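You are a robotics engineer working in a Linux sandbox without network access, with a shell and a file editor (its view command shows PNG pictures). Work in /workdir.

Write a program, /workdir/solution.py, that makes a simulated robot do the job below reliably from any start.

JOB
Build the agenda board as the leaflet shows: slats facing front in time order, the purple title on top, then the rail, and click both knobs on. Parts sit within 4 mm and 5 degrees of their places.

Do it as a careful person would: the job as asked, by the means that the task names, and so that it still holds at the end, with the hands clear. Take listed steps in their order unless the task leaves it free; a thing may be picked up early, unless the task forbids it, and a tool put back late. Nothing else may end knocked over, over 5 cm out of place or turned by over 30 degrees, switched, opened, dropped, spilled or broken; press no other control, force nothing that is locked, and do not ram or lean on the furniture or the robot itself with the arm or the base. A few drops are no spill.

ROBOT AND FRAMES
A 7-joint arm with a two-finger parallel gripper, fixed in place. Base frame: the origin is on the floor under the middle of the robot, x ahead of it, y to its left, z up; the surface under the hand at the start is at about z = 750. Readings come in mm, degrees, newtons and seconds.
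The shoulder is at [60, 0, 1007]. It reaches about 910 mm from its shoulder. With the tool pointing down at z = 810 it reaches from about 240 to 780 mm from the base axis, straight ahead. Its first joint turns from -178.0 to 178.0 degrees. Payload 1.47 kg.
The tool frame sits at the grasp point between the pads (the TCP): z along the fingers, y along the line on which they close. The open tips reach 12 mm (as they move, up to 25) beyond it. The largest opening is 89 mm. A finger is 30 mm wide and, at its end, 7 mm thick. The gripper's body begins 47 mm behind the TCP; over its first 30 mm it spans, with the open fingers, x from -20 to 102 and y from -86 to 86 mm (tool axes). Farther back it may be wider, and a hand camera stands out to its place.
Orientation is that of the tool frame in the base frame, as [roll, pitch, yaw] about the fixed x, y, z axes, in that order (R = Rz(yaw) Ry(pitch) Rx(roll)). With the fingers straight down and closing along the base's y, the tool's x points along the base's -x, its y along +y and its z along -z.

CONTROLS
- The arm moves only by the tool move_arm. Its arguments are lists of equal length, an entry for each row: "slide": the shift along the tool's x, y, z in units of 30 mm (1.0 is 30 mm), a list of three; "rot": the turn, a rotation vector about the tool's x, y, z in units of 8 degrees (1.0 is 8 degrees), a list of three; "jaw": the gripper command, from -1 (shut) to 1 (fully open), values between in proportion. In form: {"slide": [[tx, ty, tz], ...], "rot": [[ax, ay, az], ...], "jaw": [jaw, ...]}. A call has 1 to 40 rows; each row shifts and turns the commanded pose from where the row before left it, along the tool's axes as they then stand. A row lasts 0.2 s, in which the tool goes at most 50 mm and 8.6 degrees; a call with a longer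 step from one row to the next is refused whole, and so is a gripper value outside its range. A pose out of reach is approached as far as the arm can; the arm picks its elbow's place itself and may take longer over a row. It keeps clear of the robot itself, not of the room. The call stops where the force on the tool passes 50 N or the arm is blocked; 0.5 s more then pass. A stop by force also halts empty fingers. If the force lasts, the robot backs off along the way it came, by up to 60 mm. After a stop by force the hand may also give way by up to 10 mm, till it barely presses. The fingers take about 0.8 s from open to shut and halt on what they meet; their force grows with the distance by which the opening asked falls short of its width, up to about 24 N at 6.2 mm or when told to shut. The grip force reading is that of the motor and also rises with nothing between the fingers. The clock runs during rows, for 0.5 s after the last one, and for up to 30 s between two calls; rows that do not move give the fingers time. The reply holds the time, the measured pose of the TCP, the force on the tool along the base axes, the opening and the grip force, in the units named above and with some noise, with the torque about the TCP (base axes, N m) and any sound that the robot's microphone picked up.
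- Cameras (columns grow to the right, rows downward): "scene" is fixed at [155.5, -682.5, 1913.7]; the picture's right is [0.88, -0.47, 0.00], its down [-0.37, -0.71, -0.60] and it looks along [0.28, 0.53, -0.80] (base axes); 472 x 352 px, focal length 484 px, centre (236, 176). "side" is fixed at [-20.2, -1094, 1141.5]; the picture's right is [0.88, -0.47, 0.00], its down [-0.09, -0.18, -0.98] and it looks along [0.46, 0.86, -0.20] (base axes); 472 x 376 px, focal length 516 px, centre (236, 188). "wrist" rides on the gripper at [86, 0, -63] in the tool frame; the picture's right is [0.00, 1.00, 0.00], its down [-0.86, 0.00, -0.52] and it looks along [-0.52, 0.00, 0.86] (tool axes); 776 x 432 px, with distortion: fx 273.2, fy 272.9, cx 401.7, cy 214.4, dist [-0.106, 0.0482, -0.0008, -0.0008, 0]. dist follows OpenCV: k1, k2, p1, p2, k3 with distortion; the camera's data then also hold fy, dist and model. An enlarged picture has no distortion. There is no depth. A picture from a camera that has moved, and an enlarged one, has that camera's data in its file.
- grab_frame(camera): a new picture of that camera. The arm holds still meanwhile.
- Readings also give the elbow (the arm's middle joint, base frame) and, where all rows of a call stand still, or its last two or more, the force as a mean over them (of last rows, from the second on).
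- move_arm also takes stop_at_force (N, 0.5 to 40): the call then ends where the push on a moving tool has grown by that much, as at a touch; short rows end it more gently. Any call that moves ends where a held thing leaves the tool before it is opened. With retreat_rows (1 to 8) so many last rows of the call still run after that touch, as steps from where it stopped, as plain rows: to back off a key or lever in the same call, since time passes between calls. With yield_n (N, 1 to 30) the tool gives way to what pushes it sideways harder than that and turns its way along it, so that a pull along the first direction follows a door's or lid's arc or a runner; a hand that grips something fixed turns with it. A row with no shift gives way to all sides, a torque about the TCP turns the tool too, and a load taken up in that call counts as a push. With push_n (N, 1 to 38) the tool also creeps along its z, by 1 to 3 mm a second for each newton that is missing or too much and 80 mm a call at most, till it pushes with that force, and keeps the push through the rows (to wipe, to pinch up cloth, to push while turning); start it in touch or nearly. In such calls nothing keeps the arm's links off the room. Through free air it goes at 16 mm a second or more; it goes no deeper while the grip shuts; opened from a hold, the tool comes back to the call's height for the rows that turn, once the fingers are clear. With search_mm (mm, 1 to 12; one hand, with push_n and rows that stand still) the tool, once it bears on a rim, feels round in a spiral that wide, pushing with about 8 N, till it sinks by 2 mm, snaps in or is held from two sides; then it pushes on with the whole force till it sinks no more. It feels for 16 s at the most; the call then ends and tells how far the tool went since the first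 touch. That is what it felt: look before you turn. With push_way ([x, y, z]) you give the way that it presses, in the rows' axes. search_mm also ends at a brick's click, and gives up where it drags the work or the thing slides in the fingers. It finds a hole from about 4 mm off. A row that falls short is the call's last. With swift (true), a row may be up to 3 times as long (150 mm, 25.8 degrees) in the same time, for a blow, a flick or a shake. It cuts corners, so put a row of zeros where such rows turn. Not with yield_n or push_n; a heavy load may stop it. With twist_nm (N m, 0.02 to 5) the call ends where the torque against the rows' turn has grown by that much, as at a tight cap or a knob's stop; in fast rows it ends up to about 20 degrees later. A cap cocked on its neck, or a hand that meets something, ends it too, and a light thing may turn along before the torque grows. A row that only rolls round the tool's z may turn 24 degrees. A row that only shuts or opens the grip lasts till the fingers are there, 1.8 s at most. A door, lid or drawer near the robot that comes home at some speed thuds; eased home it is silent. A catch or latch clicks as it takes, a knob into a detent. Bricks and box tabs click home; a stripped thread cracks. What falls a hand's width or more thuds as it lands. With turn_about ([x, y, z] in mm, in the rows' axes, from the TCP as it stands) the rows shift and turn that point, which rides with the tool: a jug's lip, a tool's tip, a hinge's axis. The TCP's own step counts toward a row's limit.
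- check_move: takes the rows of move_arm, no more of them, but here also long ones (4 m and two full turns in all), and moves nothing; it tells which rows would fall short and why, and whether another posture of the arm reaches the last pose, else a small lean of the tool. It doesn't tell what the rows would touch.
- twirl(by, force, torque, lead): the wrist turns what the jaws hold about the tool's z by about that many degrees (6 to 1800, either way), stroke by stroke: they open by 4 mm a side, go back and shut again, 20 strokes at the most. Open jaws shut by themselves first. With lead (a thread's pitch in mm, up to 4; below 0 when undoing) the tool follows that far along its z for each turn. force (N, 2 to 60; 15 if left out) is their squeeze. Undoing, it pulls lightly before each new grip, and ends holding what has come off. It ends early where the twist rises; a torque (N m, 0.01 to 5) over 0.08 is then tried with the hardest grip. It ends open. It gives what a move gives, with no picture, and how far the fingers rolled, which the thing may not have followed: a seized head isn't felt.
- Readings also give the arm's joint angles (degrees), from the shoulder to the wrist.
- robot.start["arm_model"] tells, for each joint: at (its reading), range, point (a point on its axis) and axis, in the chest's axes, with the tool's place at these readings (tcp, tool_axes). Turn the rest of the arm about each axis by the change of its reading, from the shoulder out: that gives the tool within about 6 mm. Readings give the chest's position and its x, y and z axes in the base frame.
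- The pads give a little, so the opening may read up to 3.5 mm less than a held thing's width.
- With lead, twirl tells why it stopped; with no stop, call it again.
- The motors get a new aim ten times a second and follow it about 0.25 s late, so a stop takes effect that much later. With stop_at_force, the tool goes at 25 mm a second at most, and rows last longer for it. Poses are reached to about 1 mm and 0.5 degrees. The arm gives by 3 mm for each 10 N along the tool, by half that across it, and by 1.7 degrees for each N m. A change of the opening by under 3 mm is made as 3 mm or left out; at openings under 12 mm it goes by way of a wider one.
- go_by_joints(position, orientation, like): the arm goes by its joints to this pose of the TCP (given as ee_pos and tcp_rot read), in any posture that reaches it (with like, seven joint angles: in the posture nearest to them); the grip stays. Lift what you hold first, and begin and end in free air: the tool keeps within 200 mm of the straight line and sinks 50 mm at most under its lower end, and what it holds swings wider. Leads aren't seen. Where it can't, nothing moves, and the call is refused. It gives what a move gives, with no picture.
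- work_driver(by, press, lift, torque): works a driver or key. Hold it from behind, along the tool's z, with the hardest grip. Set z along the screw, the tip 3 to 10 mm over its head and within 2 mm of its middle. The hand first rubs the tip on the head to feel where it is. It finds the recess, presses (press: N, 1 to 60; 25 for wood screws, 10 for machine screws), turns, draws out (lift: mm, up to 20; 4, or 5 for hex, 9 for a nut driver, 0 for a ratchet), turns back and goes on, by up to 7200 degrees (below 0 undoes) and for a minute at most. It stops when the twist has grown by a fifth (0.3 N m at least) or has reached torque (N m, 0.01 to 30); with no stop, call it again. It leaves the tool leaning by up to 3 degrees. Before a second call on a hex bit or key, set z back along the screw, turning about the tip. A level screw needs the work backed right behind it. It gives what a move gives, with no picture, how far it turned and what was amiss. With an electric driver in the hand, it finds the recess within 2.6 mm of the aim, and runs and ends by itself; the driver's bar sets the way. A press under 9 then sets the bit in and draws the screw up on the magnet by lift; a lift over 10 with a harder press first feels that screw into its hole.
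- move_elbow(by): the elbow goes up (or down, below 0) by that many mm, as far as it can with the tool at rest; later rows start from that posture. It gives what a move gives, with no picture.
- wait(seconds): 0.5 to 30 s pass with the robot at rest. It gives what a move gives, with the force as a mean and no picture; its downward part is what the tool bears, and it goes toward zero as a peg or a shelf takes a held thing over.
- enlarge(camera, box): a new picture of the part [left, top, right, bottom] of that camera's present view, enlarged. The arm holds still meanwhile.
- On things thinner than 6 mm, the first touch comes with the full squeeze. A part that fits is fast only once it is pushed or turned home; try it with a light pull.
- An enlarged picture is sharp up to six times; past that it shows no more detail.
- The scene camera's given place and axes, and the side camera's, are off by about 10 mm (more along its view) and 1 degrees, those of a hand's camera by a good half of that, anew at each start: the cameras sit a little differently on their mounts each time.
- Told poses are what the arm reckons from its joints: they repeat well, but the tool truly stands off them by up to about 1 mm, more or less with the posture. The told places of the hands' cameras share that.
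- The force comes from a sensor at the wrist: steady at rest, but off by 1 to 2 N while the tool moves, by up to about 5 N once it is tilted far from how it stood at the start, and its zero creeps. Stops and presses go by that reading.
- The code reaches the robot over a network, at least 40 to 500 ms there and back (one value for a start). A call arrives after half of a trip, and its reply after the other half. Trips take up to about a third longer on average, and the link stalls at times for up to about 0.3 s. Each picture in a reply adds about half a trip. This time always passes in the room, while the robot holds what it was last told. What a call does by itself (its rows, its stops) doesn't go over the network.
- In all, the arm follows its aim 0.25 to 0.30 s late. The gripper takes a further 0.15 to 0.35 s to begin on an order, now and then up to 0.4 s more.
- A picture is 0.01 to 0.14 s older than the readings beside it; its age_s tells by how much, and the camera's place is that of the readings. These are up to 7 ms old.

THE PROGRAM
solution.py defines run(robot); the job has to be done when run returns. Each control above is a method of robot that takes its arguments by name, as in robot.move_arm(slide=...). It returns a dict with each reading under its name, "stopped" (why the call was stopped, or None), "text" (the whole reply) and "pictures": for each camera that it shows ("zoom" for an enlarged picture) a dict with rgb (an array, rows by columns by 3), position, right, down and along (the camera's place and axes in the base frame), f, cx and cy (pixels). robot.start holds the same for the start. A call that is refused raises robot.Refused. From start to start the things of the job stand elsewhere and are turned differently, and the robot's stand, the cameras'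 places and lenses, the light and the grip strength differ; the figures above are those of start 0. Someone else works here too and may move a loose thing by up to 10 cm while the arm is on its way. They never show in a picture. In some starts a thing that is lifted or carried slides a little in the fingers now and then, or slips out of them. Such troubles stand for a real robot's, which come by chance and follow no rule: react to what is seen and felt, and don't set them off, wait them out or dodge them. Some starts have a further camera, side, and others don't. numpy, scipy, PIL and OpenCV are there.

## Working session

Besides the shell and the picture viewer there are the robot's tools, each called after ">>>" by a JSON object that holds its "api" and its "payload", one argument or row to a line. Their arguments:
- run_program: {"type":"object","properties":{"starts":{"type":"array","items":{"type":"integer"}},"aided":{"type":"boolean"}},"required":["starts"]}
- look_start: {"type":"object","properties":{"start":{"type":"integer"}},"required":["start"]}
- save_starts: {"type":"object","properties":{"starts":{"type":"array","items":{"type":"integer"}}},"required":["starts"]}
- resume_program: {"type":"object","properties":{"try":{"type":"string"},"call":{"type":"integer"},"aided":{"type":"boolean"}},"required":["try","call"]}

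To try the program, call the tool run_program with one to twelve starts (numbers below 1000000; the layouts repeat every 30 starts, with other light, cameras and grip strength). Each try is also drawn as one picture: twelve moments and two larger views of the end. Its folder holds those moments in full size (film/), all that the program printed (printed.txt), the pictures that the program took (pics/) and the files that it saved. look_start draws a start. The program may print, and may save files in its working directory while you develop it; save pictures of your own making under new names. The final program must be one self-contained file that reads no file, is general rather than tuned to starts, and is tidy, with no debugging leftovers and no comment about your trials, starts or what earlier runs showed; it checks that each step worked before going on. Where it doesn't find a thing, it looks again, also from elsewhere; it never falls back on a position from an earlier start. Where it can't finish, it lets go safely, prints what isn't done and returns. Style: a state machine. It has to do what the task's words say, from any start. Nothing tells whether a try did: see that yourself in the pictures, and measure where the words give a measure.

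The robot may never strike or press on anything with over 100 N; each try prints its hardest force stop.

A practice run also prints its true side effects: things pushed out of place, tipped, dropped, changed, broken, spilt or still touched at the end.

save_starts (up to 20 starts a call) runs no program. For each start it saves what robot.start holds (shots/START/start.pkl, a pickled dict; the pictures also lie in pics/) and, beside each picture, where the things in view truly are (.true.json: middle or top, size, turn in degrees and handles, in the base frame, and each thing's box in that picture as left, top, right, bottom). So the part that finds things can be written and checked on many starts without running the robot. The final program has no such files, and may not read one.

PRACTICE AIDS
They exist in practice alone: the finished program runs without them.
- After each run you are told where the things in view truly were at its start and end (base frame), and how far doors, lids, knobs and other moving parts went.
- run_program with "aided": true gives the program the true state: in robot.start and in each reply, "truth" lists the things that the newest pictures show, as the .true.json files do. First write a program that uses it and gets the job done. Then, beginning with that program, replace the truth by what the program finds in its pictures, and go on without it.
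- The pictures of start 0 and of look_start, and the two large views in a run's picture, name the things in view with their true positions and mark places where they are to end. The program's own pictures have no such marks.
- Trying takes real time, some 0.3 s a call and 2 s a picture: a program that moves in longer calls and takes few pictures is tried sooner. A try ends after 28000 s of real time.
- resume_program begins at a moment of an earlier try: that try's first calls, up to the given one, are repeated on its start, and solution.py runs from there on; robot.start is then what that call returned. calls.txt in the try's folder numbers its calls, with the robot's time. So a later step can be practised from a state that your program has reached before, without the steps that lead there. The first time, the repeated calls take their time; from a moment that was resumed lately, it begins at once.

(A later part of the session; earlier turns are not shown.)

```bash
cd /workdir; cat src/d_motion.py src/e_arm.py
```

```text
# --------------------------------------------------------------------------------- reach

SHOULDER = np.array([60.0, 0.0, 1007.0])
UPPER_ARM, FOREARM, ELBOW_OFFSET, WRIST_OFFSET, HAND_LENGTH = 297.6, 351.1, 77.5, 76.0, 247.0
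LEAST_STRETCH, MOST_STRETCH, MOST_ROLL, NEAREST_EYE = 190.0, 641.0, 163.0, 280.0
LEAST_BEND, SAFE_BEND = 2.0, 12.0
FULL_OPENING, FINGER_REACH = 89.0, 25.0
DOWN = rolled(180)
HAND_BODY = np.array([box((-30, 30), (-52, 52), (-100, -47)), box((-38, 38), (-52, 52), (-154, -100)),
                      box((-56, -33), (-17, 17), (-122, -84)), box((-38, 38), (-38, 38), (-200, -154)),
                      pose((92.7, 0, -74), (0, -31, 0)) @ box((-14, 14), (-22, 22), (-14, 14)),
                      pose((65, 0, -105), (0, -42, 0)) @ box((-36, 36), (-15, 15), (-7, 7))])


def finger_boxes(opening):
    """The fingers and their links in the tool frame; the tips draw back as they open."""
    half = opening / 2
    tip = FINGER_REACH - 13 * (opening / FULL_OPENING) ** 2
    sections = [((half, half + 9), (tip - 12, tip)), ((half, half + 13), (tip - 40, tip - 12)),
                ((0.6 * half + 4, half + 28), (-36, tip - 40)), ((8, 0.7 * half + 55), (-57, -32))]
    return np.array([box((-15, 15), side * np.array(ys), zs) for ys, zs in sections for side in (1, -1)])


def aimed(position, heading, tilt):
    """The tool pointing down with its camera toward `heading`, then tilted that way."""
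    return level(*position, heading) @ DOWN @ pitched(tilt)


def heading_of(tool):
    return bearing((tool[0, 0] - tool[1, 1], tool[1, 0] + tool[0, 1]))


def on_its_side(tool):
    """Whether one finger is above the other."""
    return abs(tool[2, 1]) > 0.7


def withdrawn(tool, distance):
    """The tool drawn off a part: upward, unless a finger is under the part."""
    return tool @ level(z=-1.3 * distance) if on_its_side(tool) else raised(tool, distance)


def azimuth(point):
    return bearing(point - SHOULDER)


def stretch(tools):
    """The least distance from shoulder to wrist with which the tool poses are reached."""
    axis = tools[..., :3, 2]
    back = SHOULDER - tools[..., :3, 3] + HAND_LENGTH * axis
    return norm(back - WRIST_OFFSET * across(back, axis), axis=-1)


def posture(tools):
    """With the elbow up: the wrist, the elbow, the way from the tool's axis to the wrist, and the
    way from there along the forearm."""
    axis = tools[..., :3, 2]
    top = tools[..., :3, 3] - HAND_LENGTH * axis
    forearm_end = SHOULDER
    for _ in range(3):
        offset = across(forearm_end - top, axis)
        wrist = top + WRIST_OFFSET * offset
        line, length = unit(wrist - SHOULDER), norm(wrist - SHOULDER, axis=-1, keepdims=True)
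        foot = np.clip((length + (UPPER_ARM ** 2 - FOREARM ** 2) / length) / 2, -UPPER_ARM, UPPER_ARM)
        elbow = SHOULDER + foot * line + np.sqrt(UPPER_ARM ** 2 - foot ** 2) * across(UP, line)
        forearm_end = elbow + ELBOW_OFFSET * across(elbow - SHOULDER + UP, unit(wrist - elbow))
    return wrist, elbow, offset, unit(forearm_end - wrist)


def wrist_roll(tools):
    """The last joint's angle, which is zero with the camera facing away from the robot."""
    offset = posture(tools)[2]
    return np.degrees(np.arctan2((offset * tools[..., :3, 1]).sum(axis=-1),
                                 -(offset * tools[..., :3, 0]).sum(axis=-1)))


def wrist_bend(tools):
    """The angle between forearm and tool; a little below zero, the wrist may flip over."""
    _, _, offset, forearm = posture(tools)
    return np.degrees(np.arctan2((forearm * offset).sum(axis=-1),
                                 -(forearm * tools[..., :3, 2]).sum(axis=-1)))


def spare_reach(tools):
    """How far the poses are from the arm's limits: mm of stretch or degrees of roll."""
    span = stretch(tools)
    return min(MOST_STRETCH - span.max(), span.min() - LEAST_STRETCH,
               MOST_ROLL - np.abs(wrist_roll(tools)).max())


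def within_reach(tools):
    """The poses, drawn toward or away from the robot as far as the arm's stretch needs."""
    tools = tools.copy()
    for _ in range(6):
        span = stretch(tools)[..., None]
        outward = across(tools[..., :3, 3] - SHOULDER, UP)
        tools[..., :3, 3] += outward * (np.clip(span, LEAST_STRETCH, MOST_STRETCH) - span)
    return tools


def link_boxes(start, end, upward, width, height, overhang):
    along = unit(end - start)
    upward = across(upward, along)
    length = norm(end - start, axis=-1, keepdims=True) / 2 + overhang
    boxes = np.tile(np.eye(4), (len(along), 1, 1))
    boxes[:, :3] = np.stack([along * length, np.cross(upward, along) * width, upward * height,
                             (start + end) / 2], axis=-1)
    return boxes


def arm_boxes(tools):
    """For each tool pose the boxes of the links. The forearm swings out to one side of the wrist."""
    wrist, elbow, offset, forearm = posture(tools)
    side = np.cross(offset, tools[:, :3, 2])
    bulge = wrist + 50 * side
    return np.stack([link_boxes(wrist - WRIST_OFFSET * offset, wrist, tools[:, :3, 2], 55, 47, 40),
                     link_boxes(bulge, bulge + 105 * forearm, np.cross(side, forearm), 60, 48, 42),
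                     link_boxes(wrist, elbow, UP, 58, 48, 0),
                     link_boxes(elbow, SHOULDER, UP, 65, 55, 0)], axis=1)


def body_boxes(tools, carried):
    """For each tool pose the boxes of arm and hand; `carried` adds boxes in the tool frame."""
    return np.concatenate([tools[:, None] @ np.concatenate([HAND_BODY, carried]), arm_boxes(tools)], axis=1)


def line_between(start, goal, step, turn_step, unwind=False):
    """Poses after `start` up to `goal`. With `unwind` the tool turns about the vertical the
    way round that keeps the last joint off its stop, else the short way."""
    turn = 0.0
    if unwind:
        wanted = azimuth(goal[:3, 3]) - azimuth(start[:3, 3]) - wrist_roll(goal) + wrist_roll(start)
        turn = wanted + wrapped(heading_of(goal) - heading_of(start) - wanted)
    lean = turn_of(inv(start) @ level(yaw=-turn) @ goal)
    way = goal[:3, 3] - start[:3, 3]
    count = int(max(norm(way) / step, (abs(turn) + norm(lean)) / turn_step)) + 1
    shares = np.arange(1, count + 1)[:, None] / count
    poses = np.tile(np.eye(4), (count, 1, 1))
    poses[:, :3, :3] = (Rotation.from_rotvec(shares * turn * UP, degrees=True).as_matrix()
                        @ start[:3, :3] @ Rotation.from_rotvec(shares * lean, degrees=True).as_matrix())
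    poses[:, :3, 3] = start[:3, 3] + shares * way
    return poses


def plan_route(start, goal, carried, obstacles, margin=18.0):
    """The shortest route by up to two waypoints that keeps clear of the obstacles, as legs of
    poses; None if there is none. Near a tight end, that end's own gap is enough. No detour
    leads toward the back of the table, where the leaflet stands, and none flips the wrist."""
    ends = np.array([start, goal])
    end_gaps = gaps(body_boxes(ends, carried), obstacles)
    least_bend = min(SAFE_BEND, wrist_bend(ends).min() - 3)

    def leg(first, last):
        poses = within_reach(line_between(first, last, 20.0, 4.0, unwind=True))
        poses[-1] = last
        if wrist_bend(poses).min() < least_bend or (np.abs(np.diff(wrist_roll(poses))) > 90).any():
            return None
        away = norm(poses[:, None, :3, 3] - ends[:, :3, 3], axis=-1)
        needed = np.minimum(margin, (end_gaps - 1 + 0.1 * away).min(axis=1))
        return poses if (gaps(body_boxes(poses, carried), obstacles) >= needed).all() else None

    shifts = np.array([(0, 0, height) + side * toward(90 + angle) for height in (0, 50, 110, 220)
                       for side, count in ((0, 1), (70, 5), (170, 5))
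                       for angle in np.arange(count) * 45.0])
    options = [np.array([end, *within_reach(np.array([pose(shift) @ end for shift in shifts[1:]]))])
               for end in ends]
    leaving = functools.cache(lambda k: leg(start, options[0][k]))
    arriving = functools.cache(lambda k: leg(options[1][k], goal))
    detours = norm(shifts * (1.5, 1.5, 1), axis=1)
    lengths = (detours[:, None] + detours
               + norm(options[0][:, None, :3, 3] - options[1][:, :3, 3], axis=-1))
    tried = 0
    for out, back in zip(*np.unravel_index(np.argsort(lengths, axis=None), lengths.shape)):
        if (out and leaving(out) is None) or (back and arriving(back) is None):
            continue
        middle = leg(options[0][out], options[1][back])
        if middle is not None:
            return [leaving(out)] * bool(out) + [middle] + [arriving(back)] * bool(back)
        tried += 1
        if tried > 1500:
            break
    return None


def plan_detour(start, goal, carried, obstacles):
    """A route by way of a high place at which the tool points down; None if there is none."""
    place = np.array([480.0, goal[1, 3] / 2, 1150.0])
    via = aimed(place, azimuth(place) - wrist_roll(goal), 0)
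    there, onward = plan_route(start, via, carried, obstacles), plan_route(via, goal, carried, obstacles)
    return there and onward and there + onward


# ----------------------------------------------------------------------------------- arm

class Trouble(Exception):
    """A step did not work."""


class Arm:
    """The robot's controls in terms of poses: `tool` is where the tool is, `aim` where it was sent."""

    def __init__(self, robot):
        self.robot = robot
        self.sounds = ""
        self.bias = np.eye(4)                          # the steady error of the pose readings
        self._note(robot.start)
        self.aim, self.opening = self.tool, FULL_OPENING
        self.mount = np.eye(4)
        self.wide_angle = Picture(robot.start["pictures"]["wrist"], self.mount)
        self.lens = inv(self.tool) @ self.wide_angle.told
        self.pairs = [(self.reading, self.wide_angle.told)]

    def _note(self, reply):
        self.reading = np.eye(4)
        self.reading[:3, :3] = Rotation.from_euler("xyz", reply["tcp_rot"], degrees=True).as_matrix()
        self.tool = pose(reply["ee_pos"]) @ self.bias @ self.reading
        self.reading[:3, 3] = reply["ee_pos"]
        self.width, self.elbow = reply["width"], np.array(reply["elbow"])
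        self.joints, self.load = np.array(reply["joint angles"], float), -reply["contact_force"][2]
        self.sounds += str(reply.get("heard", ""))

    @property
    def flipped(self):
        return abs(self.joints[4]) > 90 and self.joints[5] < 0

    @property
    def twisted(self):
        return self.flipped or abs(self.joints[2]) > 60

    @property
    def elbow_drift(self):
        """How far the elbow has swung from the place for which routes are planned."""
        return norm(self.elbow - posture(self.tool)[1])

    def follow(self, poses, **options):
        """Sends the tool through the poses, one a row; false if it was stopped on the way."""
        for first in range(0, len(poses), 40):
            rows = np.array(poses[first:first + 40])
            steps = inv(np.array([self.aim, *rows[:-1]])) @ rows
            reply = self.robot.move_arm(slide=(steps[:, :3, 3] / 30).tolist(),
                                        rot=[(turn_of(step) / 8).tolist() for step in steps],
                                        jaw=[2 * self.opening / FULL_OPENING - 1] * len(rows), **options)
            self._note(reply)
            if reply["stopped"] or "leant on" in reply["text"]:
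                way = np.vstack([line_between(start, goal, 0.25, 0.25)
                                 for start, goal in zip([self.aim, *rows], rows)])
                misses = way - self.tool
                self.aim = way[norm(misses[:, :3, :3], axis=(1, 2)).argmin()]
                self.aim[:3, 3] = way[norm(misses[:, :3, 3], axis=1).argmin(), :3, 3]
                return False
            self.aim = rows[-1]
        return True

    def slide(self, *goals, step=40.0, **options):
        """Goes in straight lines through the goals, `step` mm a row."""
        return self.follow([row for start, goal in zip([self.aim, *goals], goals)
                            for row in line_between(start, goal, step, min(8.0, step))], **options)

    def settle(self, goal, focus=(0, 0, 0)):
        """Shifts the aim until the tool's point `focus` stands where `goal` puts it. The arm
        turns in steps of half a degree, so only shifts can do that."""
        for gain in (1.0, 0.6):
            error = mapped(goal, focus) - mapped(self.tool, focus)
            if norm(error) < 0.85:
                break
            self.follow([pose(gain * error) @ self.aim] * 2)

    def travel(self, goal, obstacles, load=NOTHING):
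        """Goes to the goal on a free route, with the boxes `load` in the hand."""
        task = self.aim, goal, np.concatenate([finger_boxes(self.width), load]), obstacles
        legs = plan_route(*task) or plan_detour(*task)
        if legs is None:
            raise Trouble("there is no free route")
        for poses in legs:
            if not self.slide(*poses[::-2][::-1], step=48.0):
                raise Trouble("the arm was stopped on its way")
        if self.elbow_drift > 90:
            self._note(self.robot.move_elbow(by=200))
        if np.greater(difference(self.tool, goal), (2.5, 1.0)).any():
            self.follow([self.aim] * 3)
        if np.greater(difference(self.tool, goal), (3, 1.2)).any():
            self.aim = self.tool
            self.slide(goal, step=10)
        error = (self.tool - goal)[:3, 3]
        self.aim = pose(error * (1.0 if norm(error) > 3 else 0.3)) @ self.aim
        if norm(error) > 8:
            raise Trouble("the arm fell short")

    def wipe(self, shift):
        """Moves by the shift, bearing lightly on whatever is under the fingertips."""
        self.slide(shift @ self.aim, step=2.5, push_n=float(np.clip(3.5 - self.load, 2, 9)),
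                   push_way=(-self.aim[2, :3]).tolist())
        self.aim = self.tool

    def rise_to(self, height):
        if height > self.aim[2, 3] + 1:
            self.slide(within_reach(raised(self.aim, height - self.aim[2, 3])), step=20)

    def leave(self, height):
        """Takes the open fingers off a part and up to that height."""
        if on_its_side(self.aim):
            self.slide(withdrawn(self.aim, 35), step=10)
        self.rise_to(height)

    def unfold(self, goal):
        """Rises and, if it can, goes by the joints to the goal, so that the elbow is up."""
        self.rise_to(goal[2, 3])
        orientation = Rotation.from_matrix(goal[:3, :3]).as_euler("xyz", degrees=True)
        with contextlib.suppress(self.robot.Refused):
            for _ in range(2):
                like = self.joints.copy()
                like[::2] = azimuth(goal[:3, 3]), 0, 0, wrist_roll(goal)
                self._note(self.robot.go_by_joints(position=goal[:3, 3].tolist(),
                                                   orientation=orientation.tolist(), like=like.tolist()))
                self.aim = goal
                if self.elbow_drift < 20:
                    break

    def set_opening(self, opening):
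        if opening != self.opening:
            self.opening = opening
            self.follow([self.aim])

    def _reconcile(self):
        """Fits the camera's place on the tool and the bias of the readings to all the pairs of a
        reading and a camera pose so far, so that both tell the same place of the tool."""
        errors = [inv(reading) @ camera @ inv(self.lens) for reading, camera in self.pairs]
        terms = [np.c_[np.eye(3), reading[:3, :3].T] for reading, _ in self.pairs]
        values = [np.c_[error[:3, 3], turn_of(error)] for error in errors]
        fit = np.linalg.lstsq(np.vstack([*terms, 0.6 * np.eye(6)[3:]]),
                              np.vstack([*values, np.zeros((3, 2))]), rcond=None)[0]
        self.lens, self.bias = pose(*fit[:3].T) @ self.lens, pose(*fit[3:].T)

    def _picture(self, data, margin=0.0):
        picture = Picture(data, self.mount)
        if difference(self.tool @ self.lens, picture.told)[0] < 2.5:
            self.pairs.append((self.reading, picture.told))
            self._reconcile()
        self.tool = picture.told @ inv(self.lens)
        picture.hand = list(self.tool @ grown([*finger_boxes(self.width), HAND_BODY[0]], margin))
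        return picture

    def wide_picture(self):
        return self._picture(self.robot.grab_frame(camera="wrist")["pictures"]["wrist"], 6.0)

    def close_picture(self, points, margin):
        """An enlarged picture of the points, as far as they are in view, and `margin` mm around."""
        around = (points[:, None] + margin * np.vstack([np.eye(3), -np.eye(3)])).reshape(-1, 3)
        pixels = self.wide_angle.project(mapped(inv(self.tool @ self.lens @ self.mount), around))
        size = self.wide_angle.size
        low, high = np.clip(pixels.min(axis=0), 0, size), np.clip(pixels.max(axis=0), 0, size)
        half = np.maximum(high - low, size / 6) / 2
        middle = np.clip((low + high) / 2, half, size - half)
        corners = np.rint([*middle - half, *middle + half]).astype(int).tolist()
        return self._picture(self.robot.enlarge(camera="wrist", box=corners)["pictures"]["zoom"])

    def overlook(self, eye, target, turn=0.0):
        """The tool pose that puts the camera at `eye`, or as near as it gets, looking at `target`;
        `turn` is the camera's heading relative to the way from the robot."""
        eye = eye + max(0.0, NEAREST_EYE - norm((eye - SHOULDER)[:2])) * toward(azimuth(eye))
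        heading = azimuth(eye) + turn
        ahead = np.degrees(np.arctan2((target - eye) @ toward(heading), eye[2] - target[2]))
        tool = aimed((0, 0, 0), heading, np.clip(ahead + 18, 0, 45))
        tool[:3, 3] = eye - mapped(tool, self.lens[:3, 3])
        return within_reach(tool)
```

```bash
cd /workdir; cat src/f_grasps.py; sed -n 1,330p src/g_builder.py
```

```text
# -------------------------------------------------------------------------------- grasps

REGRASP_COST = 5.0
FREE_LEAN = 8.0


@dataclass(eq=False)
class Grasp:
    frame: np.ndarray       # the tool's pose in the part's frame
    stance: np.ndarray      # the part's pose in which the grasp comes from above
    onto: np.ndarray        # the stance into which the part can be turned in this grasp
    tilt: float             # the tool's tilt from straight down in that stance
    width: float            # the part's width between the fingers
    opening: float          # the opening with which the fingers come and go
    hover: float            # the rise of the tool at which the fingers are clear of the part
    cost: float
    feel: float = 0.0       # how much deeper the fingers go unless they touch the ground
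    lean: float = 0.0       # the angle by which the closing fingers tip the part in its holder

    def tipped(self, at):
        """The pose that the part at `at` takes when the fingers have closed on it."""
        return at @ pose((0, 0, SLOT_DEPTH), (self.lean, 0, 0)) @ level(z=-SLOT_DEPTH)

    def misfit(self, at):
        """A cost for how far the part at `at` is from the stance that the grasp is meant for."""
        upright = 1.0 if on_its_side(at @ self.frame) else (at @ inv(self.stance))[2, 2]
        return 10 * (1 - upright) if upright > 0.7 else np.inf


def lowest_tip(tool):
    """The lowest corner of the shut fingertips."""
    return min(mapped(tool, [(-15, 0, FINGER_REACH), (15, 0, FINGER_REACH)]), key=lambda tip: tip[2])


def grasp(shape, heading, tilt, offset, lowest, width, play, cost, stance=UPRIGHT, onto=UPRIGHT, **details):
    """A grasp `offset` mm toward the camera, with the fingers' lowest corner at height `lowest`
    and an opening that is by `play` wider than the part."""
    tool = aimed(offset * toward(heading), heading, tilt)
    frame = inv(stance) @ raised(tool, lowest - lowest_tip(tool)[2])
    hover = shape.heights(stance)[1] - lowest + 9
    return Grasp(frame, stance, onto, tilt, width, width + play, hover, cost, **details)


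def slat_grasps(styles):
    """Grasps from either end. A slat has play in its slot, so a far one can be taken leaning;
    beyond FREE_LEAN it may wedge."""
    return [grasp(SLAT, heading, tilt, offset, 3 + abs(lean) / 4, 5, 13 + abs(lean) / 4,
                  cost + (lean / 6) ** 2 + 2 * max(0, abs(lean) - FREE_LEAN), lean=lean)
            for heading in (0, 180) for tilt, offset, cost in styles
            for lean in (0, 4, -4, 8, -8, 11, -11, 14, -14, 16, -16, 19, -19)]


def fallen_slat_grasps():
    """Grasps in which a slat is laid on the posts' tops, where the fingers get at its faces."""
    by_edges = [grasp(SLAT, heading, tilt, offset, 4, 24, play, 2 * REGRASP_COST + cost + abs(offset) / 30,
                      stance, feel=8)
                for stance in FLAT_SLATS for heading in (0, 180) for offset in (0, 45, -45, 70, -70, 85, -85)
                for tilt, play, cost in ((0, 12, 0.5), (15, 12, 0), (30, 12, 1), (15, 7, 1))]
    return by_edges + [grasp(SLAT, heading, tilt, 8, 3, 5, 13, 2 * REGRASP_COST, UPENDED_SLAT)
                       for heading in (0, 180) for tilt in (10, 20, 35)]


def shifting_grasps(shape, stance, width, cost, headings=(0, 180)):
    """Grasps that only serve to lay a fallen part down in a better place."""
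    return [grasp(shape, heading, tilt, 0, 2, width, 14, cost + tilt / 30, stance, stance)
            for heading in headings for tilt in (5, 20, 35)]


def fallen_post_grasps():
    """Grasps in which a lying post is stood up, or else laid down the better way round."""
    for stance, width in zip(LYING_POSTS, (18, 24, 18, 24)):
        for tilt, cost in ((-15, 0), (0, 0.5), (-30, 1)):
            yield grasp(POST, 0, tilt, -8, 1.5, width, 14, REGRASP_COST + cost, stance)
        yield from shifting_grasps(POST, stance, width, 2 * REGRASP_COST)


def turning_grasps(stance, onto, cost):
    """Grasps that turn a knob from one stance onto another, just clear of the table in both."""
    turn = turn_of(stance @ inv(onto))[1]
    for (heading, sense), tilt in itertools.product(((0, 1), (180, -1)), range(-35, 66, 10)):
        if -35 <= tilt + sense * turn <= 65:
            yield min((grasp(KNOB, heading, tilt, offset, 2, 24.5, 14, cost, stance, onto)
                       for offset in range(-30, 31)),
                      key=lambda grip: abs(lowest_tip(onto @ grip.frame)[2] - 3))


def fallen_knob_grasps():
    """A knob on its head is first laid on its side, and stood up from there."""
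    return [*turning_grasps(LYING_KNOB, UPRIGHT, REGRASP_COST),
            *shifting_grasps(KNOB, LYING_KNOB, 25, 2 * REGRASP_COST),
            *shifting_grasps(KNOB, LYING_KNOB, KNOB_HEIGHT, 2 * REGRASP_COST + 2, (90, 270)),
            *turning_grasps(TIPPED_KNOB, LYING_KNOB, 3 * REGRASP_COST),
            *turning_grasps(UPENDED_KNOB, LYING_KNOB, 3 * REGRASP_COST),
            *shifting_grasps(KNOB, UPENDED_KNOB, 25, 4 * REGRASP_COST)]


@dataclass(eq=False)
class Kind:
    shape: Shape
    grasps: list            # the grasps in which the part can be put into its place
    fetching: list          # those that only serve to bring it to where it is grasped anew
    stances: list           # how it may lie after a fall, each with the span to be searched
    symmetries: tuple       # the turns about its upright axis under which it stays the same
    lift: float             # the rise that takes it clear of where it lay
    peeks: list             # shifts (toward the camera, across, up) at which it and its place show
    play: tuple             # how far it may move between the pads: forward, down and tipping
    doubt: tuple            # how far a lead may be off: along, across and in its turn
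    proof: float            # the support with which a picture has to confirm it


POSTS = Kind(
    POST,
    grasps=[grasp(POST, heading, tilt, 0, POST_HEIGHT - 38, width, 16, cost)
            for heading, width in ((0, 18), (90, 24), (180, 18), (270, 24))
            for tilt, cost in ((0, 0.5), (10, 0), (20, 0), (28, 0.5), (35, 1.5))],
    fetching=list(fallen_post_grasps()),
    stances=[*[(level(yaw=yaw), (30, 30, 6, 0, 0, 45)) for yaw in (0, 90, 180, 270)],
             *[(level(yaw=yaw) @ stance, (40, 18, 14, 12, 10, 7))
               for stance in LYING_POSTS for yaw in (0, 180)]],
    symmetries=(0,), lift=39, peeks=[(-52, 72, 16), (-52, -72, 16), (-40, 0, 16)], play=(10, 22, 12),
    doubt=(30, 30, 24), proof=0.62)
SLATS = Kind(
    SLAT,
    grasps=slat_grasps([(20, 8, 0), (25, 18, 1), (16, 2, 1.5)]),
    fetching=slat_grasps([(8, 0, 0.5), (30, 0, 0.3), (40, 0, 0.8), (30, -40, 1.2)]) + fallen_slat_grasps(),
    stances=[(SLAT.stance(rolled(angle)), (35, 22, 19, 22, 9, 7)) for angle in (0, 45, 90, 135)],
    symmetries=(0,), lift=34, peeks=[(0, 0, 0)], play=(0, 22, 0), doubt=(50, 15, 7), proof=0.45)
RAILS = Kind(
    RAIL,
    grasps=[*[grasp(RAIL, 0, tilt, offset, -10, 22, 18, cost)
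              for tilt, offset, cost in ((20, 30, 0), (30, 30, 1), (10, 42, 2))],
            *[grasp(RAIL, 0, tilt, offset, 3, 22, 14, cost, feel=5)
              for tilt, offset, cost in ((30, 12, 8), (20, 26, 8.5))]],
    fetching=[],
    stances=[(RAIL.stance(rolled(angle)), (30, 20, 15, 10, 7, 7)) for angle in (0, 90)],
    symmetries=(0, 180), lift=32, peeks=[(0, 28, 0)], play=(10, 14, 12), doubt=(25, 20, 7), proof=0.45)
KNOBS = Kind(
    KNOB,
    grasps=[grasp(KNOB, 0, tilt, 0, 2.5, 25, 17, cost)
            for tilt, cost in ((10, 0.5), (20, 0), (30, 1), (38, 3))],
    fetching=[*[grasp(KNOB, 0, tilt, -tilt / 4, 10, 25, 8, 0) for tilt in (0, 15, 30, 45, 55)],
              *fallen_knob_grasps()],
    stances=[*[(stance, (22, 22, 2, 0, 0, 0)) for stance in (UPRIGHT, UPENDED_KNOB)],
             *[(level(yaw=yaw) @ stance, (22, 22, 2, 0, 0, 20))
               for stance in (LYING_KNOB, TIPPED_KNOB) for yaw in range(0, 360, 40)]],
    symmetries=tuple(range(0, 360, 15)), lift=45, peeks=[(-28, 0, 0)], play=(0, 14, 0), doubt=(22, 22, 0),
    proof=0.55)
KINDS = {"post": POSTS, "rail": RAILS, "knob": KNOBS, **dict.fromkeys(SLAT_HUES, SLATS)}


def strain(tools, opening, obstacles, clutter=NOTHING):
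    """A cost for tool poses near the arm's limits or near obstacles; infinite if impossible.
    Clutter is known only roughly, so it rules nothing out."""
    spare = spare_reach(tools)
    if spare < 0 or tools[0, 2, 2] > 0.1 or wrist_bend(tools).min() < LEAST_BEND:
        return np.inf
    body = body_boxes(tools, finger_boxes(opening))
    gap = gaps(body, obstacles).min()
    if gap < 2.5:
        return np.inf
    outstretched = max(0.0, tools[0, :3, 2] @ toward(azimuth(tools[0, :3, 3])) - 0.75)
    squeeze = 12 - gaps(body, clutter, 12.0).min()
    return 30 / (spare + 6) + 20 * outstretched + 8 / gap + squeeze * (0.1 + 0.04 * squeeze)


def repetition(at, failures):
    """A cost for how near a pose is to those that were aimed at in vain."""
    return sum(8 * np.exp(-sum(difference(at, failure)) / 30) for failure in failures)


def easiest(kind, grip, at, rise, obstacles, clutter=NOTHING, failures=NOTHING):
    """Of the poses that are the same to the part as `at`, the one at which the arm has the least
    strain in that grasp, from there to `rise` away; and that strain."""
    def cost(frame):
        misfit, tool = grip.misfit(frame), frame @ grip.frame
        if misfit == np.inf:
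            return misfit
        distances = np.linspace(0, max(rise, grip.hover), 2 + int(rise / 50))
        way = np.array([withdrawn(tool, distance) for distance in distances])
        return misfit + strain(way, grip.opening, obstacles, clutter) + repetition(tool, failures)

    poses = [at @ level(yaw=turn) for turn in kind.symmetries]
    costs = [cost(frame) for frame in poses]
    return poses[np.argmin(costs)], min(costs)


# ------------------------------------------------------------------------------- builder

class State(enum.Enum):
    SURVEY = enum.auto()
    STUDY = enum.auto()
    ORIENT = enum.auto()
    FIND = enum.auto()
    PLAN = enum.auto()
    DRAG = enum.auto()
    PICK = enum.auto()
    GAUGE = enum.auto()
    CARRY = enum.auto()
    INSERT = enum.auto()
    RELEASE = enum.auto()
    CHECK = enum.auto()
    SET_DOWN = enum.auto()
    RECOVER = enum.auto()
    FINISH = enum.auto()
    DONE = enum.auto()


@dataclass(eq=False)
class Step:
    name: str
    seat: np.ndarray        # where the part belongs, in the plinth's frame
    done: bool = False

    @property
    def rise(self):
        """The height above the seat from which the part is put in."""
        top = PLINTH_HEIGHT if self.name == "post" else POST_TOP + PIN_HEIGHT
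        return top + 9 - self.seat[2, 3]


@dataclass(eq=False)
class Move:
    """One part's way in one grasp."""
    grasp: Grasp
    source: np.ndarray
    direct: bool            # false where the part is only set down to be grasped anew
    clutter: np.ndarray     # boxes for what stands around the source
    place: np.ndarray = None


def leaflet_steps(plinth):
    """The steps in the leaflet's order; of two like parts the farther one comes first."""
    seats = sorted(POST_SEATS, key=lambda seat: -norm((plinth @ seat)[:3, 3] - SHOULDER))
    return [*[Step("post", seat) for seat in seats],
            *[Step(name, level(z=PLINTH_HEIGHT + k * SLAT_HEIGHT)) for k, name in enumerate(SLAT_HUES)],
            Step("rail", level(z=POST_TOP)),
            *[Step("knob", seat @ level(PIN_X, 0, POST_HEIGHT + RAIL_HEIGHT)) for seat in seats]]


TABLE_BOX = box((0, 1400), (-1000, 1000), (TABLE - 100, TABLE - 4))
LOW_THINGS = raised(TABLE_BOX, 34)
EYE_HEIGHT, SURVEY_HEIGHT, FARTHEST = 1135.0, 1260.0, 900.0
SURVEY_EYES = [((470, -210), (470, 290)), ((560, -330), (400, 30), (560, 400)),
               ((620, -100), (380, -300), (620, 220), (330, 420))]
STUDY_VIEWS = [((0, -190), 40), ((150, 0), -100), ((0, 190), -40), ((-150, 0), 100)]
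NEUTRAL = aimed((450, 50, 1150), 0, 20)
GREATEST_WEIGHT = 2.3       # newtons; a greater load means that the holder comes along
PATIENCE = 10


class Builder:
    """The state machine. Each state is a method that returns the next state."""

    def __init__(self, robot):
        self.arm = Arm(robot)
        self.steps = leaflet_steps(np.eye(4))
        self.plan_view = self.plinth = None
        self.plinth_seen = self.front_known = False
        self.table_edge = np.inf
        self.leads = {name: [] for name in KINDS}      # where parts are thought to be
        self.loose = {name: [] for name in KINDS}      # measured poses of parts yet to be used
        self.left_at = {}                              # where the hand last let go of a part
        self.astray = set()                            # parts that may lie anywhere, in any way
        self.neighbours = NOTHING                      # boxes of the slats that stand by a fallen part
        self.prints = {}                               # each slat's print as seen upright
        self.move = None
        self.held = None                               # the part's pose in the tool frame
        self.clear_height = 0.0                        # where the last descent began
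        self.spread = np.zeros(2)                      # how the posts' tops stand apart beyond plan
        self.surveys = self.setbacks = 0
        self.troubled = None
        self.failures = []                             # poses aimed at in vain in this step

    def run(self):
        state = State.SURVEY
        while state is not State.DONE:
            try:
                state = getattr(self, state.name.lower())()
            except (Trouble, self.arm.robot.Refused) as trouble:
                print(f"{state.name}: {trouble}")
                self.troubled, self.setbacks = state, self.setbacks + 1
                state = State.RECOVER if self.setbacks < PATIENCE + 3 else State.FINISH

    # What is known

    @property
    def step(self):
        return next((step for step in self.steps if not step.done), None)

    @property
    def kind(self):
        return KINDS[self.step.name]

    @property
    def seat(self):
        return self.plinth @ self.step.seat

    @property
    def cargo(self):
        """The boxes of the held part in the tool frame."""
        return NOTHING if self.held is None else self.held @ self.kind.shape.boxes

    @property
    def front(self):
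        return bearing(-self.plinth[:3, 1])

    def offset(self, at):
        """How far the corners of the step's part at that pose are from where they belong."""
        corners = self.kind.shape.corners
        return min(norm(mapped(at @ level(yaw=turn) - self.seat, corners), axis=1).max()
                   for turn in self.kind.symmetries)

    def over_plinth(self, at):
        return (np.abs((inv(self.plinth) @ at)[:2, 3]) < PLINTH.high[:2]).all()

    def needed(self, name):
        return sum(step.name == name and not step.done for step in self.steps)

    def built(self, plinth):
        """The boxes of the parts that are in place."""
        return np.concatenate([NOTHING, *[plinth @ step.seat @ KINDS[step.name].shape.boxes
                                          for step in self.steps if step.done]])

    def things(self, besides=None):
        """The boxes of the board and of the known loose parts, but for the part at `besides`."""
        if self.plinth is None:
            return NOTHING
        free = max(0, self.needed("post") - (self.held is not None))
        standing = [(PLINTH, self.plinth),
                    *[(KINDS[step.name].shape, self.plinth @ step.seat) for step in self.steps if step.done],
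                    *[(POST, at) for at in (self.loose["post"] + self.leads["post"])[:free]]]
        return np.concatenate([self.neighbours, *[at @ shape.boxes for shape, at in standing
                                                  if besides is None or difference(at, besides)[0] > 6]])

    def obstacles(self, floor=TABLE_BOX, besides=None):
        wall = box((0, 1400), (min(self.table_edge + 15, 1000), 1400), (0, 2000))
        return np.concatenate([[floor, wall], self.things(besides)])

    def travel(self, goal, avoid=NOTHING):
        clutter = NOTHING if self.move is None else self.move.clutter
        self.arm.travel(goal, np.concatenate([self.obstacles(LOW_THINGS), clutter, avoid]), self.cargo)

    def untwist(self):
        """Gives a twisted arm its usual posture back; whether that was needed. A flipped wrist
        is first stretched out, so that the hand swings little as it turns over."""
        twisted, neutral = self.arm.twisted, NEUTRAL
        if self.arm.flipped:
            neutral = NEUTRAL @ pitched(40) @ level(yaw=np.copysign(90, -self.arm.joints[6]))
        if twisted:
            self.travel(neutral)
            self.arm.unfold(neutral)
        return twisted

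    # Looking

    def view(self, eye, target, turn=0.0):
        """The tool pose for that view, moved away from the wall where it comes too near."""
        tool = self.arm.overlook(eye, target, turn)
        body = body_boxes(tool[None], finger_boxes(FULL_OPENING))[0]
        leftmost = (body[:, 1, 3] + np.abs(body[:, 1, :3]).sum(axis=1)).max()
        return level(y=min(0.0, self.table_edge - 15 - leftmost)) @ tool

    def look_at(self, shape, at, margin, way, slant=1.0):
        """A close picture of the shape from a place with a free view, if possible toward `way`;
        after a look in vain, from beside that."""
        if self.troubled in (State.FIND, State.ORIENT):
            way += (0, 25, -25)[self.setbacks % 3]
        points, middle = mapped(at, shape.points[::5]), mapped(at, shape.middle)
        distance = slant * (120 if shape is SLAT else 80)
        eyes = [middle + distance * toward(way + turn) + (EYE_HEIGHT - middle[2]) * UP
                for turn in (0, 35, -35, 70, -70, 110, -110)]
        others = self.things(besides=at)
        hidden = [behind(others, eye, points).mean() + 0.04 * k for k, eye in enumerate(eyes)]
        self.arm.set_opening(FULL_OPENING)
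        self.travel(self.view(eyes[np.argmin(hidden)], middle))
        picture = self.arm.close_picture(mapped(at, shape.corners), margin)
        if self.over_plinth(at):
            picture.camera = self.plinth @ inv(self.plinth_in_view()) @ picture.camera
        return picture

    def plinth_in_view(self):
        """The plinth's pose as it seems from where the arm stands, since the camera's told place
        errs with the arm's posture."""
        picture = self.arm.close_picture(mapped(self.plinth, PLINTH.corners), 12)
        at, support = locate([picture], PLINTH, self.plinth, (7, 7, 4, 0, 0, 0), (5, 5, 2, 0.2, 0.2, 0.3),
                             self.things(besides=self.plinth), tones=self.tones_of("dark"))
        return at if support > 0.6 else self.plinth

    def tones_of(self, look):
        """The function that makes things of that look stand out in a picture, if there is one."""
        if look in ("dark", *SLAT_HUES):
            return lambda picture: look_of(picture.rgb, self.plan_view.colour, look)
        return None

    def coloured(self, picture, at, others):
        """Whether the step's part at that pose stands out by its colour, if it is a slat."""
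        return self.kind is not SLATS or Sight(picture, SLAT, at, others).contrast(
            inv(picture.camera) @ at, self.tones_of(self.step.name)(picture)) > 0.3

    def measure(self, picture, guess, span=(4, 4, 3), turns=(0,)):
        """The exact pose of the step's part near `guess`; None if it doesn't show."""
        kind, others = self.kind, self.things(besides=guess)
        along, sideways, spin = np.minimum(span, kind.doubt)
        at, support = max((locate([picture], kind.shape, guess @ level(yaw=turn),
                                  (along, sideways, 0, 0, 0, spin), (along, sideways, 0.7, 0.2, 0.2, spin),
                                  others, kind.shape.centre(guess), self.tones_of(self.step.name))
                           for turn in turns), key=lambda result: result[1])
        return at if support > kind.proof and self.coloured(picture, at, others) else None

    def examine(self, lead):
        """Looks closely at a lead; the exact pose of the part there, or None."""
        kind = self.kind
        if kind is not SLATS:
            picture = self.look_at(kind.shape, lead, 35, azimuth(lead[:3, 3]) + 180)
            at = self.measure(picture, lead, kind.doubt, (0, 180) if kind is POSTS else (0,))
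            return None if at is None or self.over_plinth(at) else at
        first = None
        for _ in range(2):
            picture = self.look_at(SLAT, lead, 45, bearing(-lead[:3, 1]))
            at = self.measure(picture, lead, kind.doubt)
            if at is None:
                break
            if lettering([picture], at) > 0:
                self.prints[self.step.name] = print_pattern(picture, at)
                return at
            first, lead = at if first is None else first, at @ level(yaw=180)
        return first

    def search(self, lead):
        """Looks at a lead from two sides; the pose of the part there however it lies, or None."""
        kind, shape, tones = self.kind, self.kind.shape, self.tones_of(self.step.name)
        centre = shape.centre(lead)
        pictures = [self.look_at(shape, lead, 50, bearing(side * centre[:3, 1]), 2.8 if kind is KNOBS else 1)
                    for side in (1, -1)]
        self.neighbours = self.standing_slats(pictures)
        others = np.concatenate([self.plinth @ PLINTH.boxes, self.built(self.plinth), self.neighbours])
        ground = raised(centre, shape.heights(lead)[0] - centre[2, 3])
        guesses = [(lead, np.minimum(kind.stances[0][1], 4)),
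                   *[(ground @ stance, sigma) for stance, sigma in kind.stances]]
        best, least = None, kind.proof + 0.1
        for at, sigma in guesses:
            if difference(shape.centre(at), centre)[0] < 30:
                for span in (np.multiply(sigma, (1, 1, 1, 0, 1, 1)), np.minimum(sigma, (3, 3, 3, 20, 2, 2))):
                    at, _ = locate(pictures, shape, at, span, sigma, others, shape.centre(at), tones)
                support = self.support_in(pictures, at, others)
                room = min(*gaps((at @ shape.boxes)[None], self.neighbours), shape.heights(at)[0] - TABLE + 1)
                if support > least and room > -3:
                    best, least = at, support
        return self.right_way_round(best, pictures) if kind is SLATS and best is not None else best

    def standing_slats(self, pictures):
        """The boxes of the later steps' slats, as far as the pictures show them in their rack."""
        fits = [locate(pictures, SLAT, lead, (20, 8, 0, 0, 0, 3), (20, 8, 0.7, 2, 0.2, 3),
                       tones=self.tones_of(name))
                for name in filter(self.needed, SLAT_HUES) if name != self.step.name
                for lead in self.leads[name][:1]]
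        return np.concatenate([NOTHING, *[at @ SLAT.boxes for at, support in fits if support > 0.55]])

    def support_in(self, pictures, at, others):
        """How well the pictures that have it in view confirm the step's part at that pose. Each
        is fitted on its own, since views from far apart disagree a little."""
        shape = self.kind.shape
        views = [view for view in pictures if view.covered(mapped(at, shape.points), others).mean() < 0.5]
        if not any(self.coloured(view, at, others) for view in views):
            return 0.0
        return np.mean([locate([view], shape, at, (1, 1, 0, 0, 0, 0), (1, 1, 0.5, 0, 0, 0), others,
                               shape.centre(at))[1] for view in views])

    def right_way_round(self, at, pictures):
        """Of the four poses in which a slat fills the same space, the one that agrees best with
        its print and with the way its ends pointed before."""
        before = self.left_at.get(self.step.name, np.zeros((4, 4)))[:3, 0]
        known = self.prints.get(self.step.name, 0.0)

        def agreement(way):
            likeness = max(0.5, *[(print_pattern(picture, way) * known).sum() for picture in pictures])
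            return 4 * lettering(pictures, way) + 10 * likeness + way[:3, 0] @ before + 0.3 * way[2, 2]

        turns = (np.zeros(3), *180 * np.eye(3))
        return max((at @ pose(SLAT.middle, turn) @ pose(-SLAT.middle) for turn in turns), key=agreement)

    def measure_spread(self):
        """Measures the posts' tops, which may lean apart by more than the rail's holes allow."""
        picture = self.look_at(SLAT, raised(self.plinth, POST_TOP - SLAT_HEIGHT), 17, self.front)
        posts = [self.plinth @ seat for seat in POST_SEATS]
        fits = [locate([picture], POST, post, (4, 4, 0, 0, 0, 0), (3, 3, 0, 0.1, 0.1, 0.5),
                       self.things(besides=post), raised(post, POST_HEIGHT)) for post in posts]
        if min(support for _, support in fits) > 0.5:
            right, left = [mapped(at - post, (0, 0, POST_HEIGHT)) for (at, _), post in zip(fits, posts)]
            self.spread = (right - left) @ self.plinth[:3, :2]

    # The part in the hand

    def between_pads(self):
        """The tool's frame without the grasp's tilt: x along the part, toward the camera."""
        return self.arm.tool @ pitched(-self.move.grasp.tilt)

    def in_front(self, at, depth=np.inf):
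        """Points of the step's part at that pose on the camera's side of the fingers, from the
        farthest one to `depth` mm nearer."""
        points = mapped(inv(self.between_pads()) @ at, self.kind.shape.points)
        points = points[points[:, 0] > min(-14, points[:, 0].max() - 14)]
        reach = norm(points, axis=1)
        return mapped(self.between_pads(), points[reach > reach.max() - depth])

    def measure_held(self, also=np.zeros((0, 3)), others=()):
        """Measures how the part sits in the hand: snugly as before, slid and tipped, or as the
        grasp was planned. Returns the picture of its far end, which takes in the points `also`."""
        arm, kind, name = self.arm, self.kind, self.step.name
        expected, pivot = arm.tool @ self.held, self.between_pads()
        pictures = [arm.close_picture(np.vstack([self.in_front(expected, 26), also]), 7)]
        if kind in (POSTS, RAILS):
            pictures.append(arm.close_picture(self.in_front(expected), 10))
```

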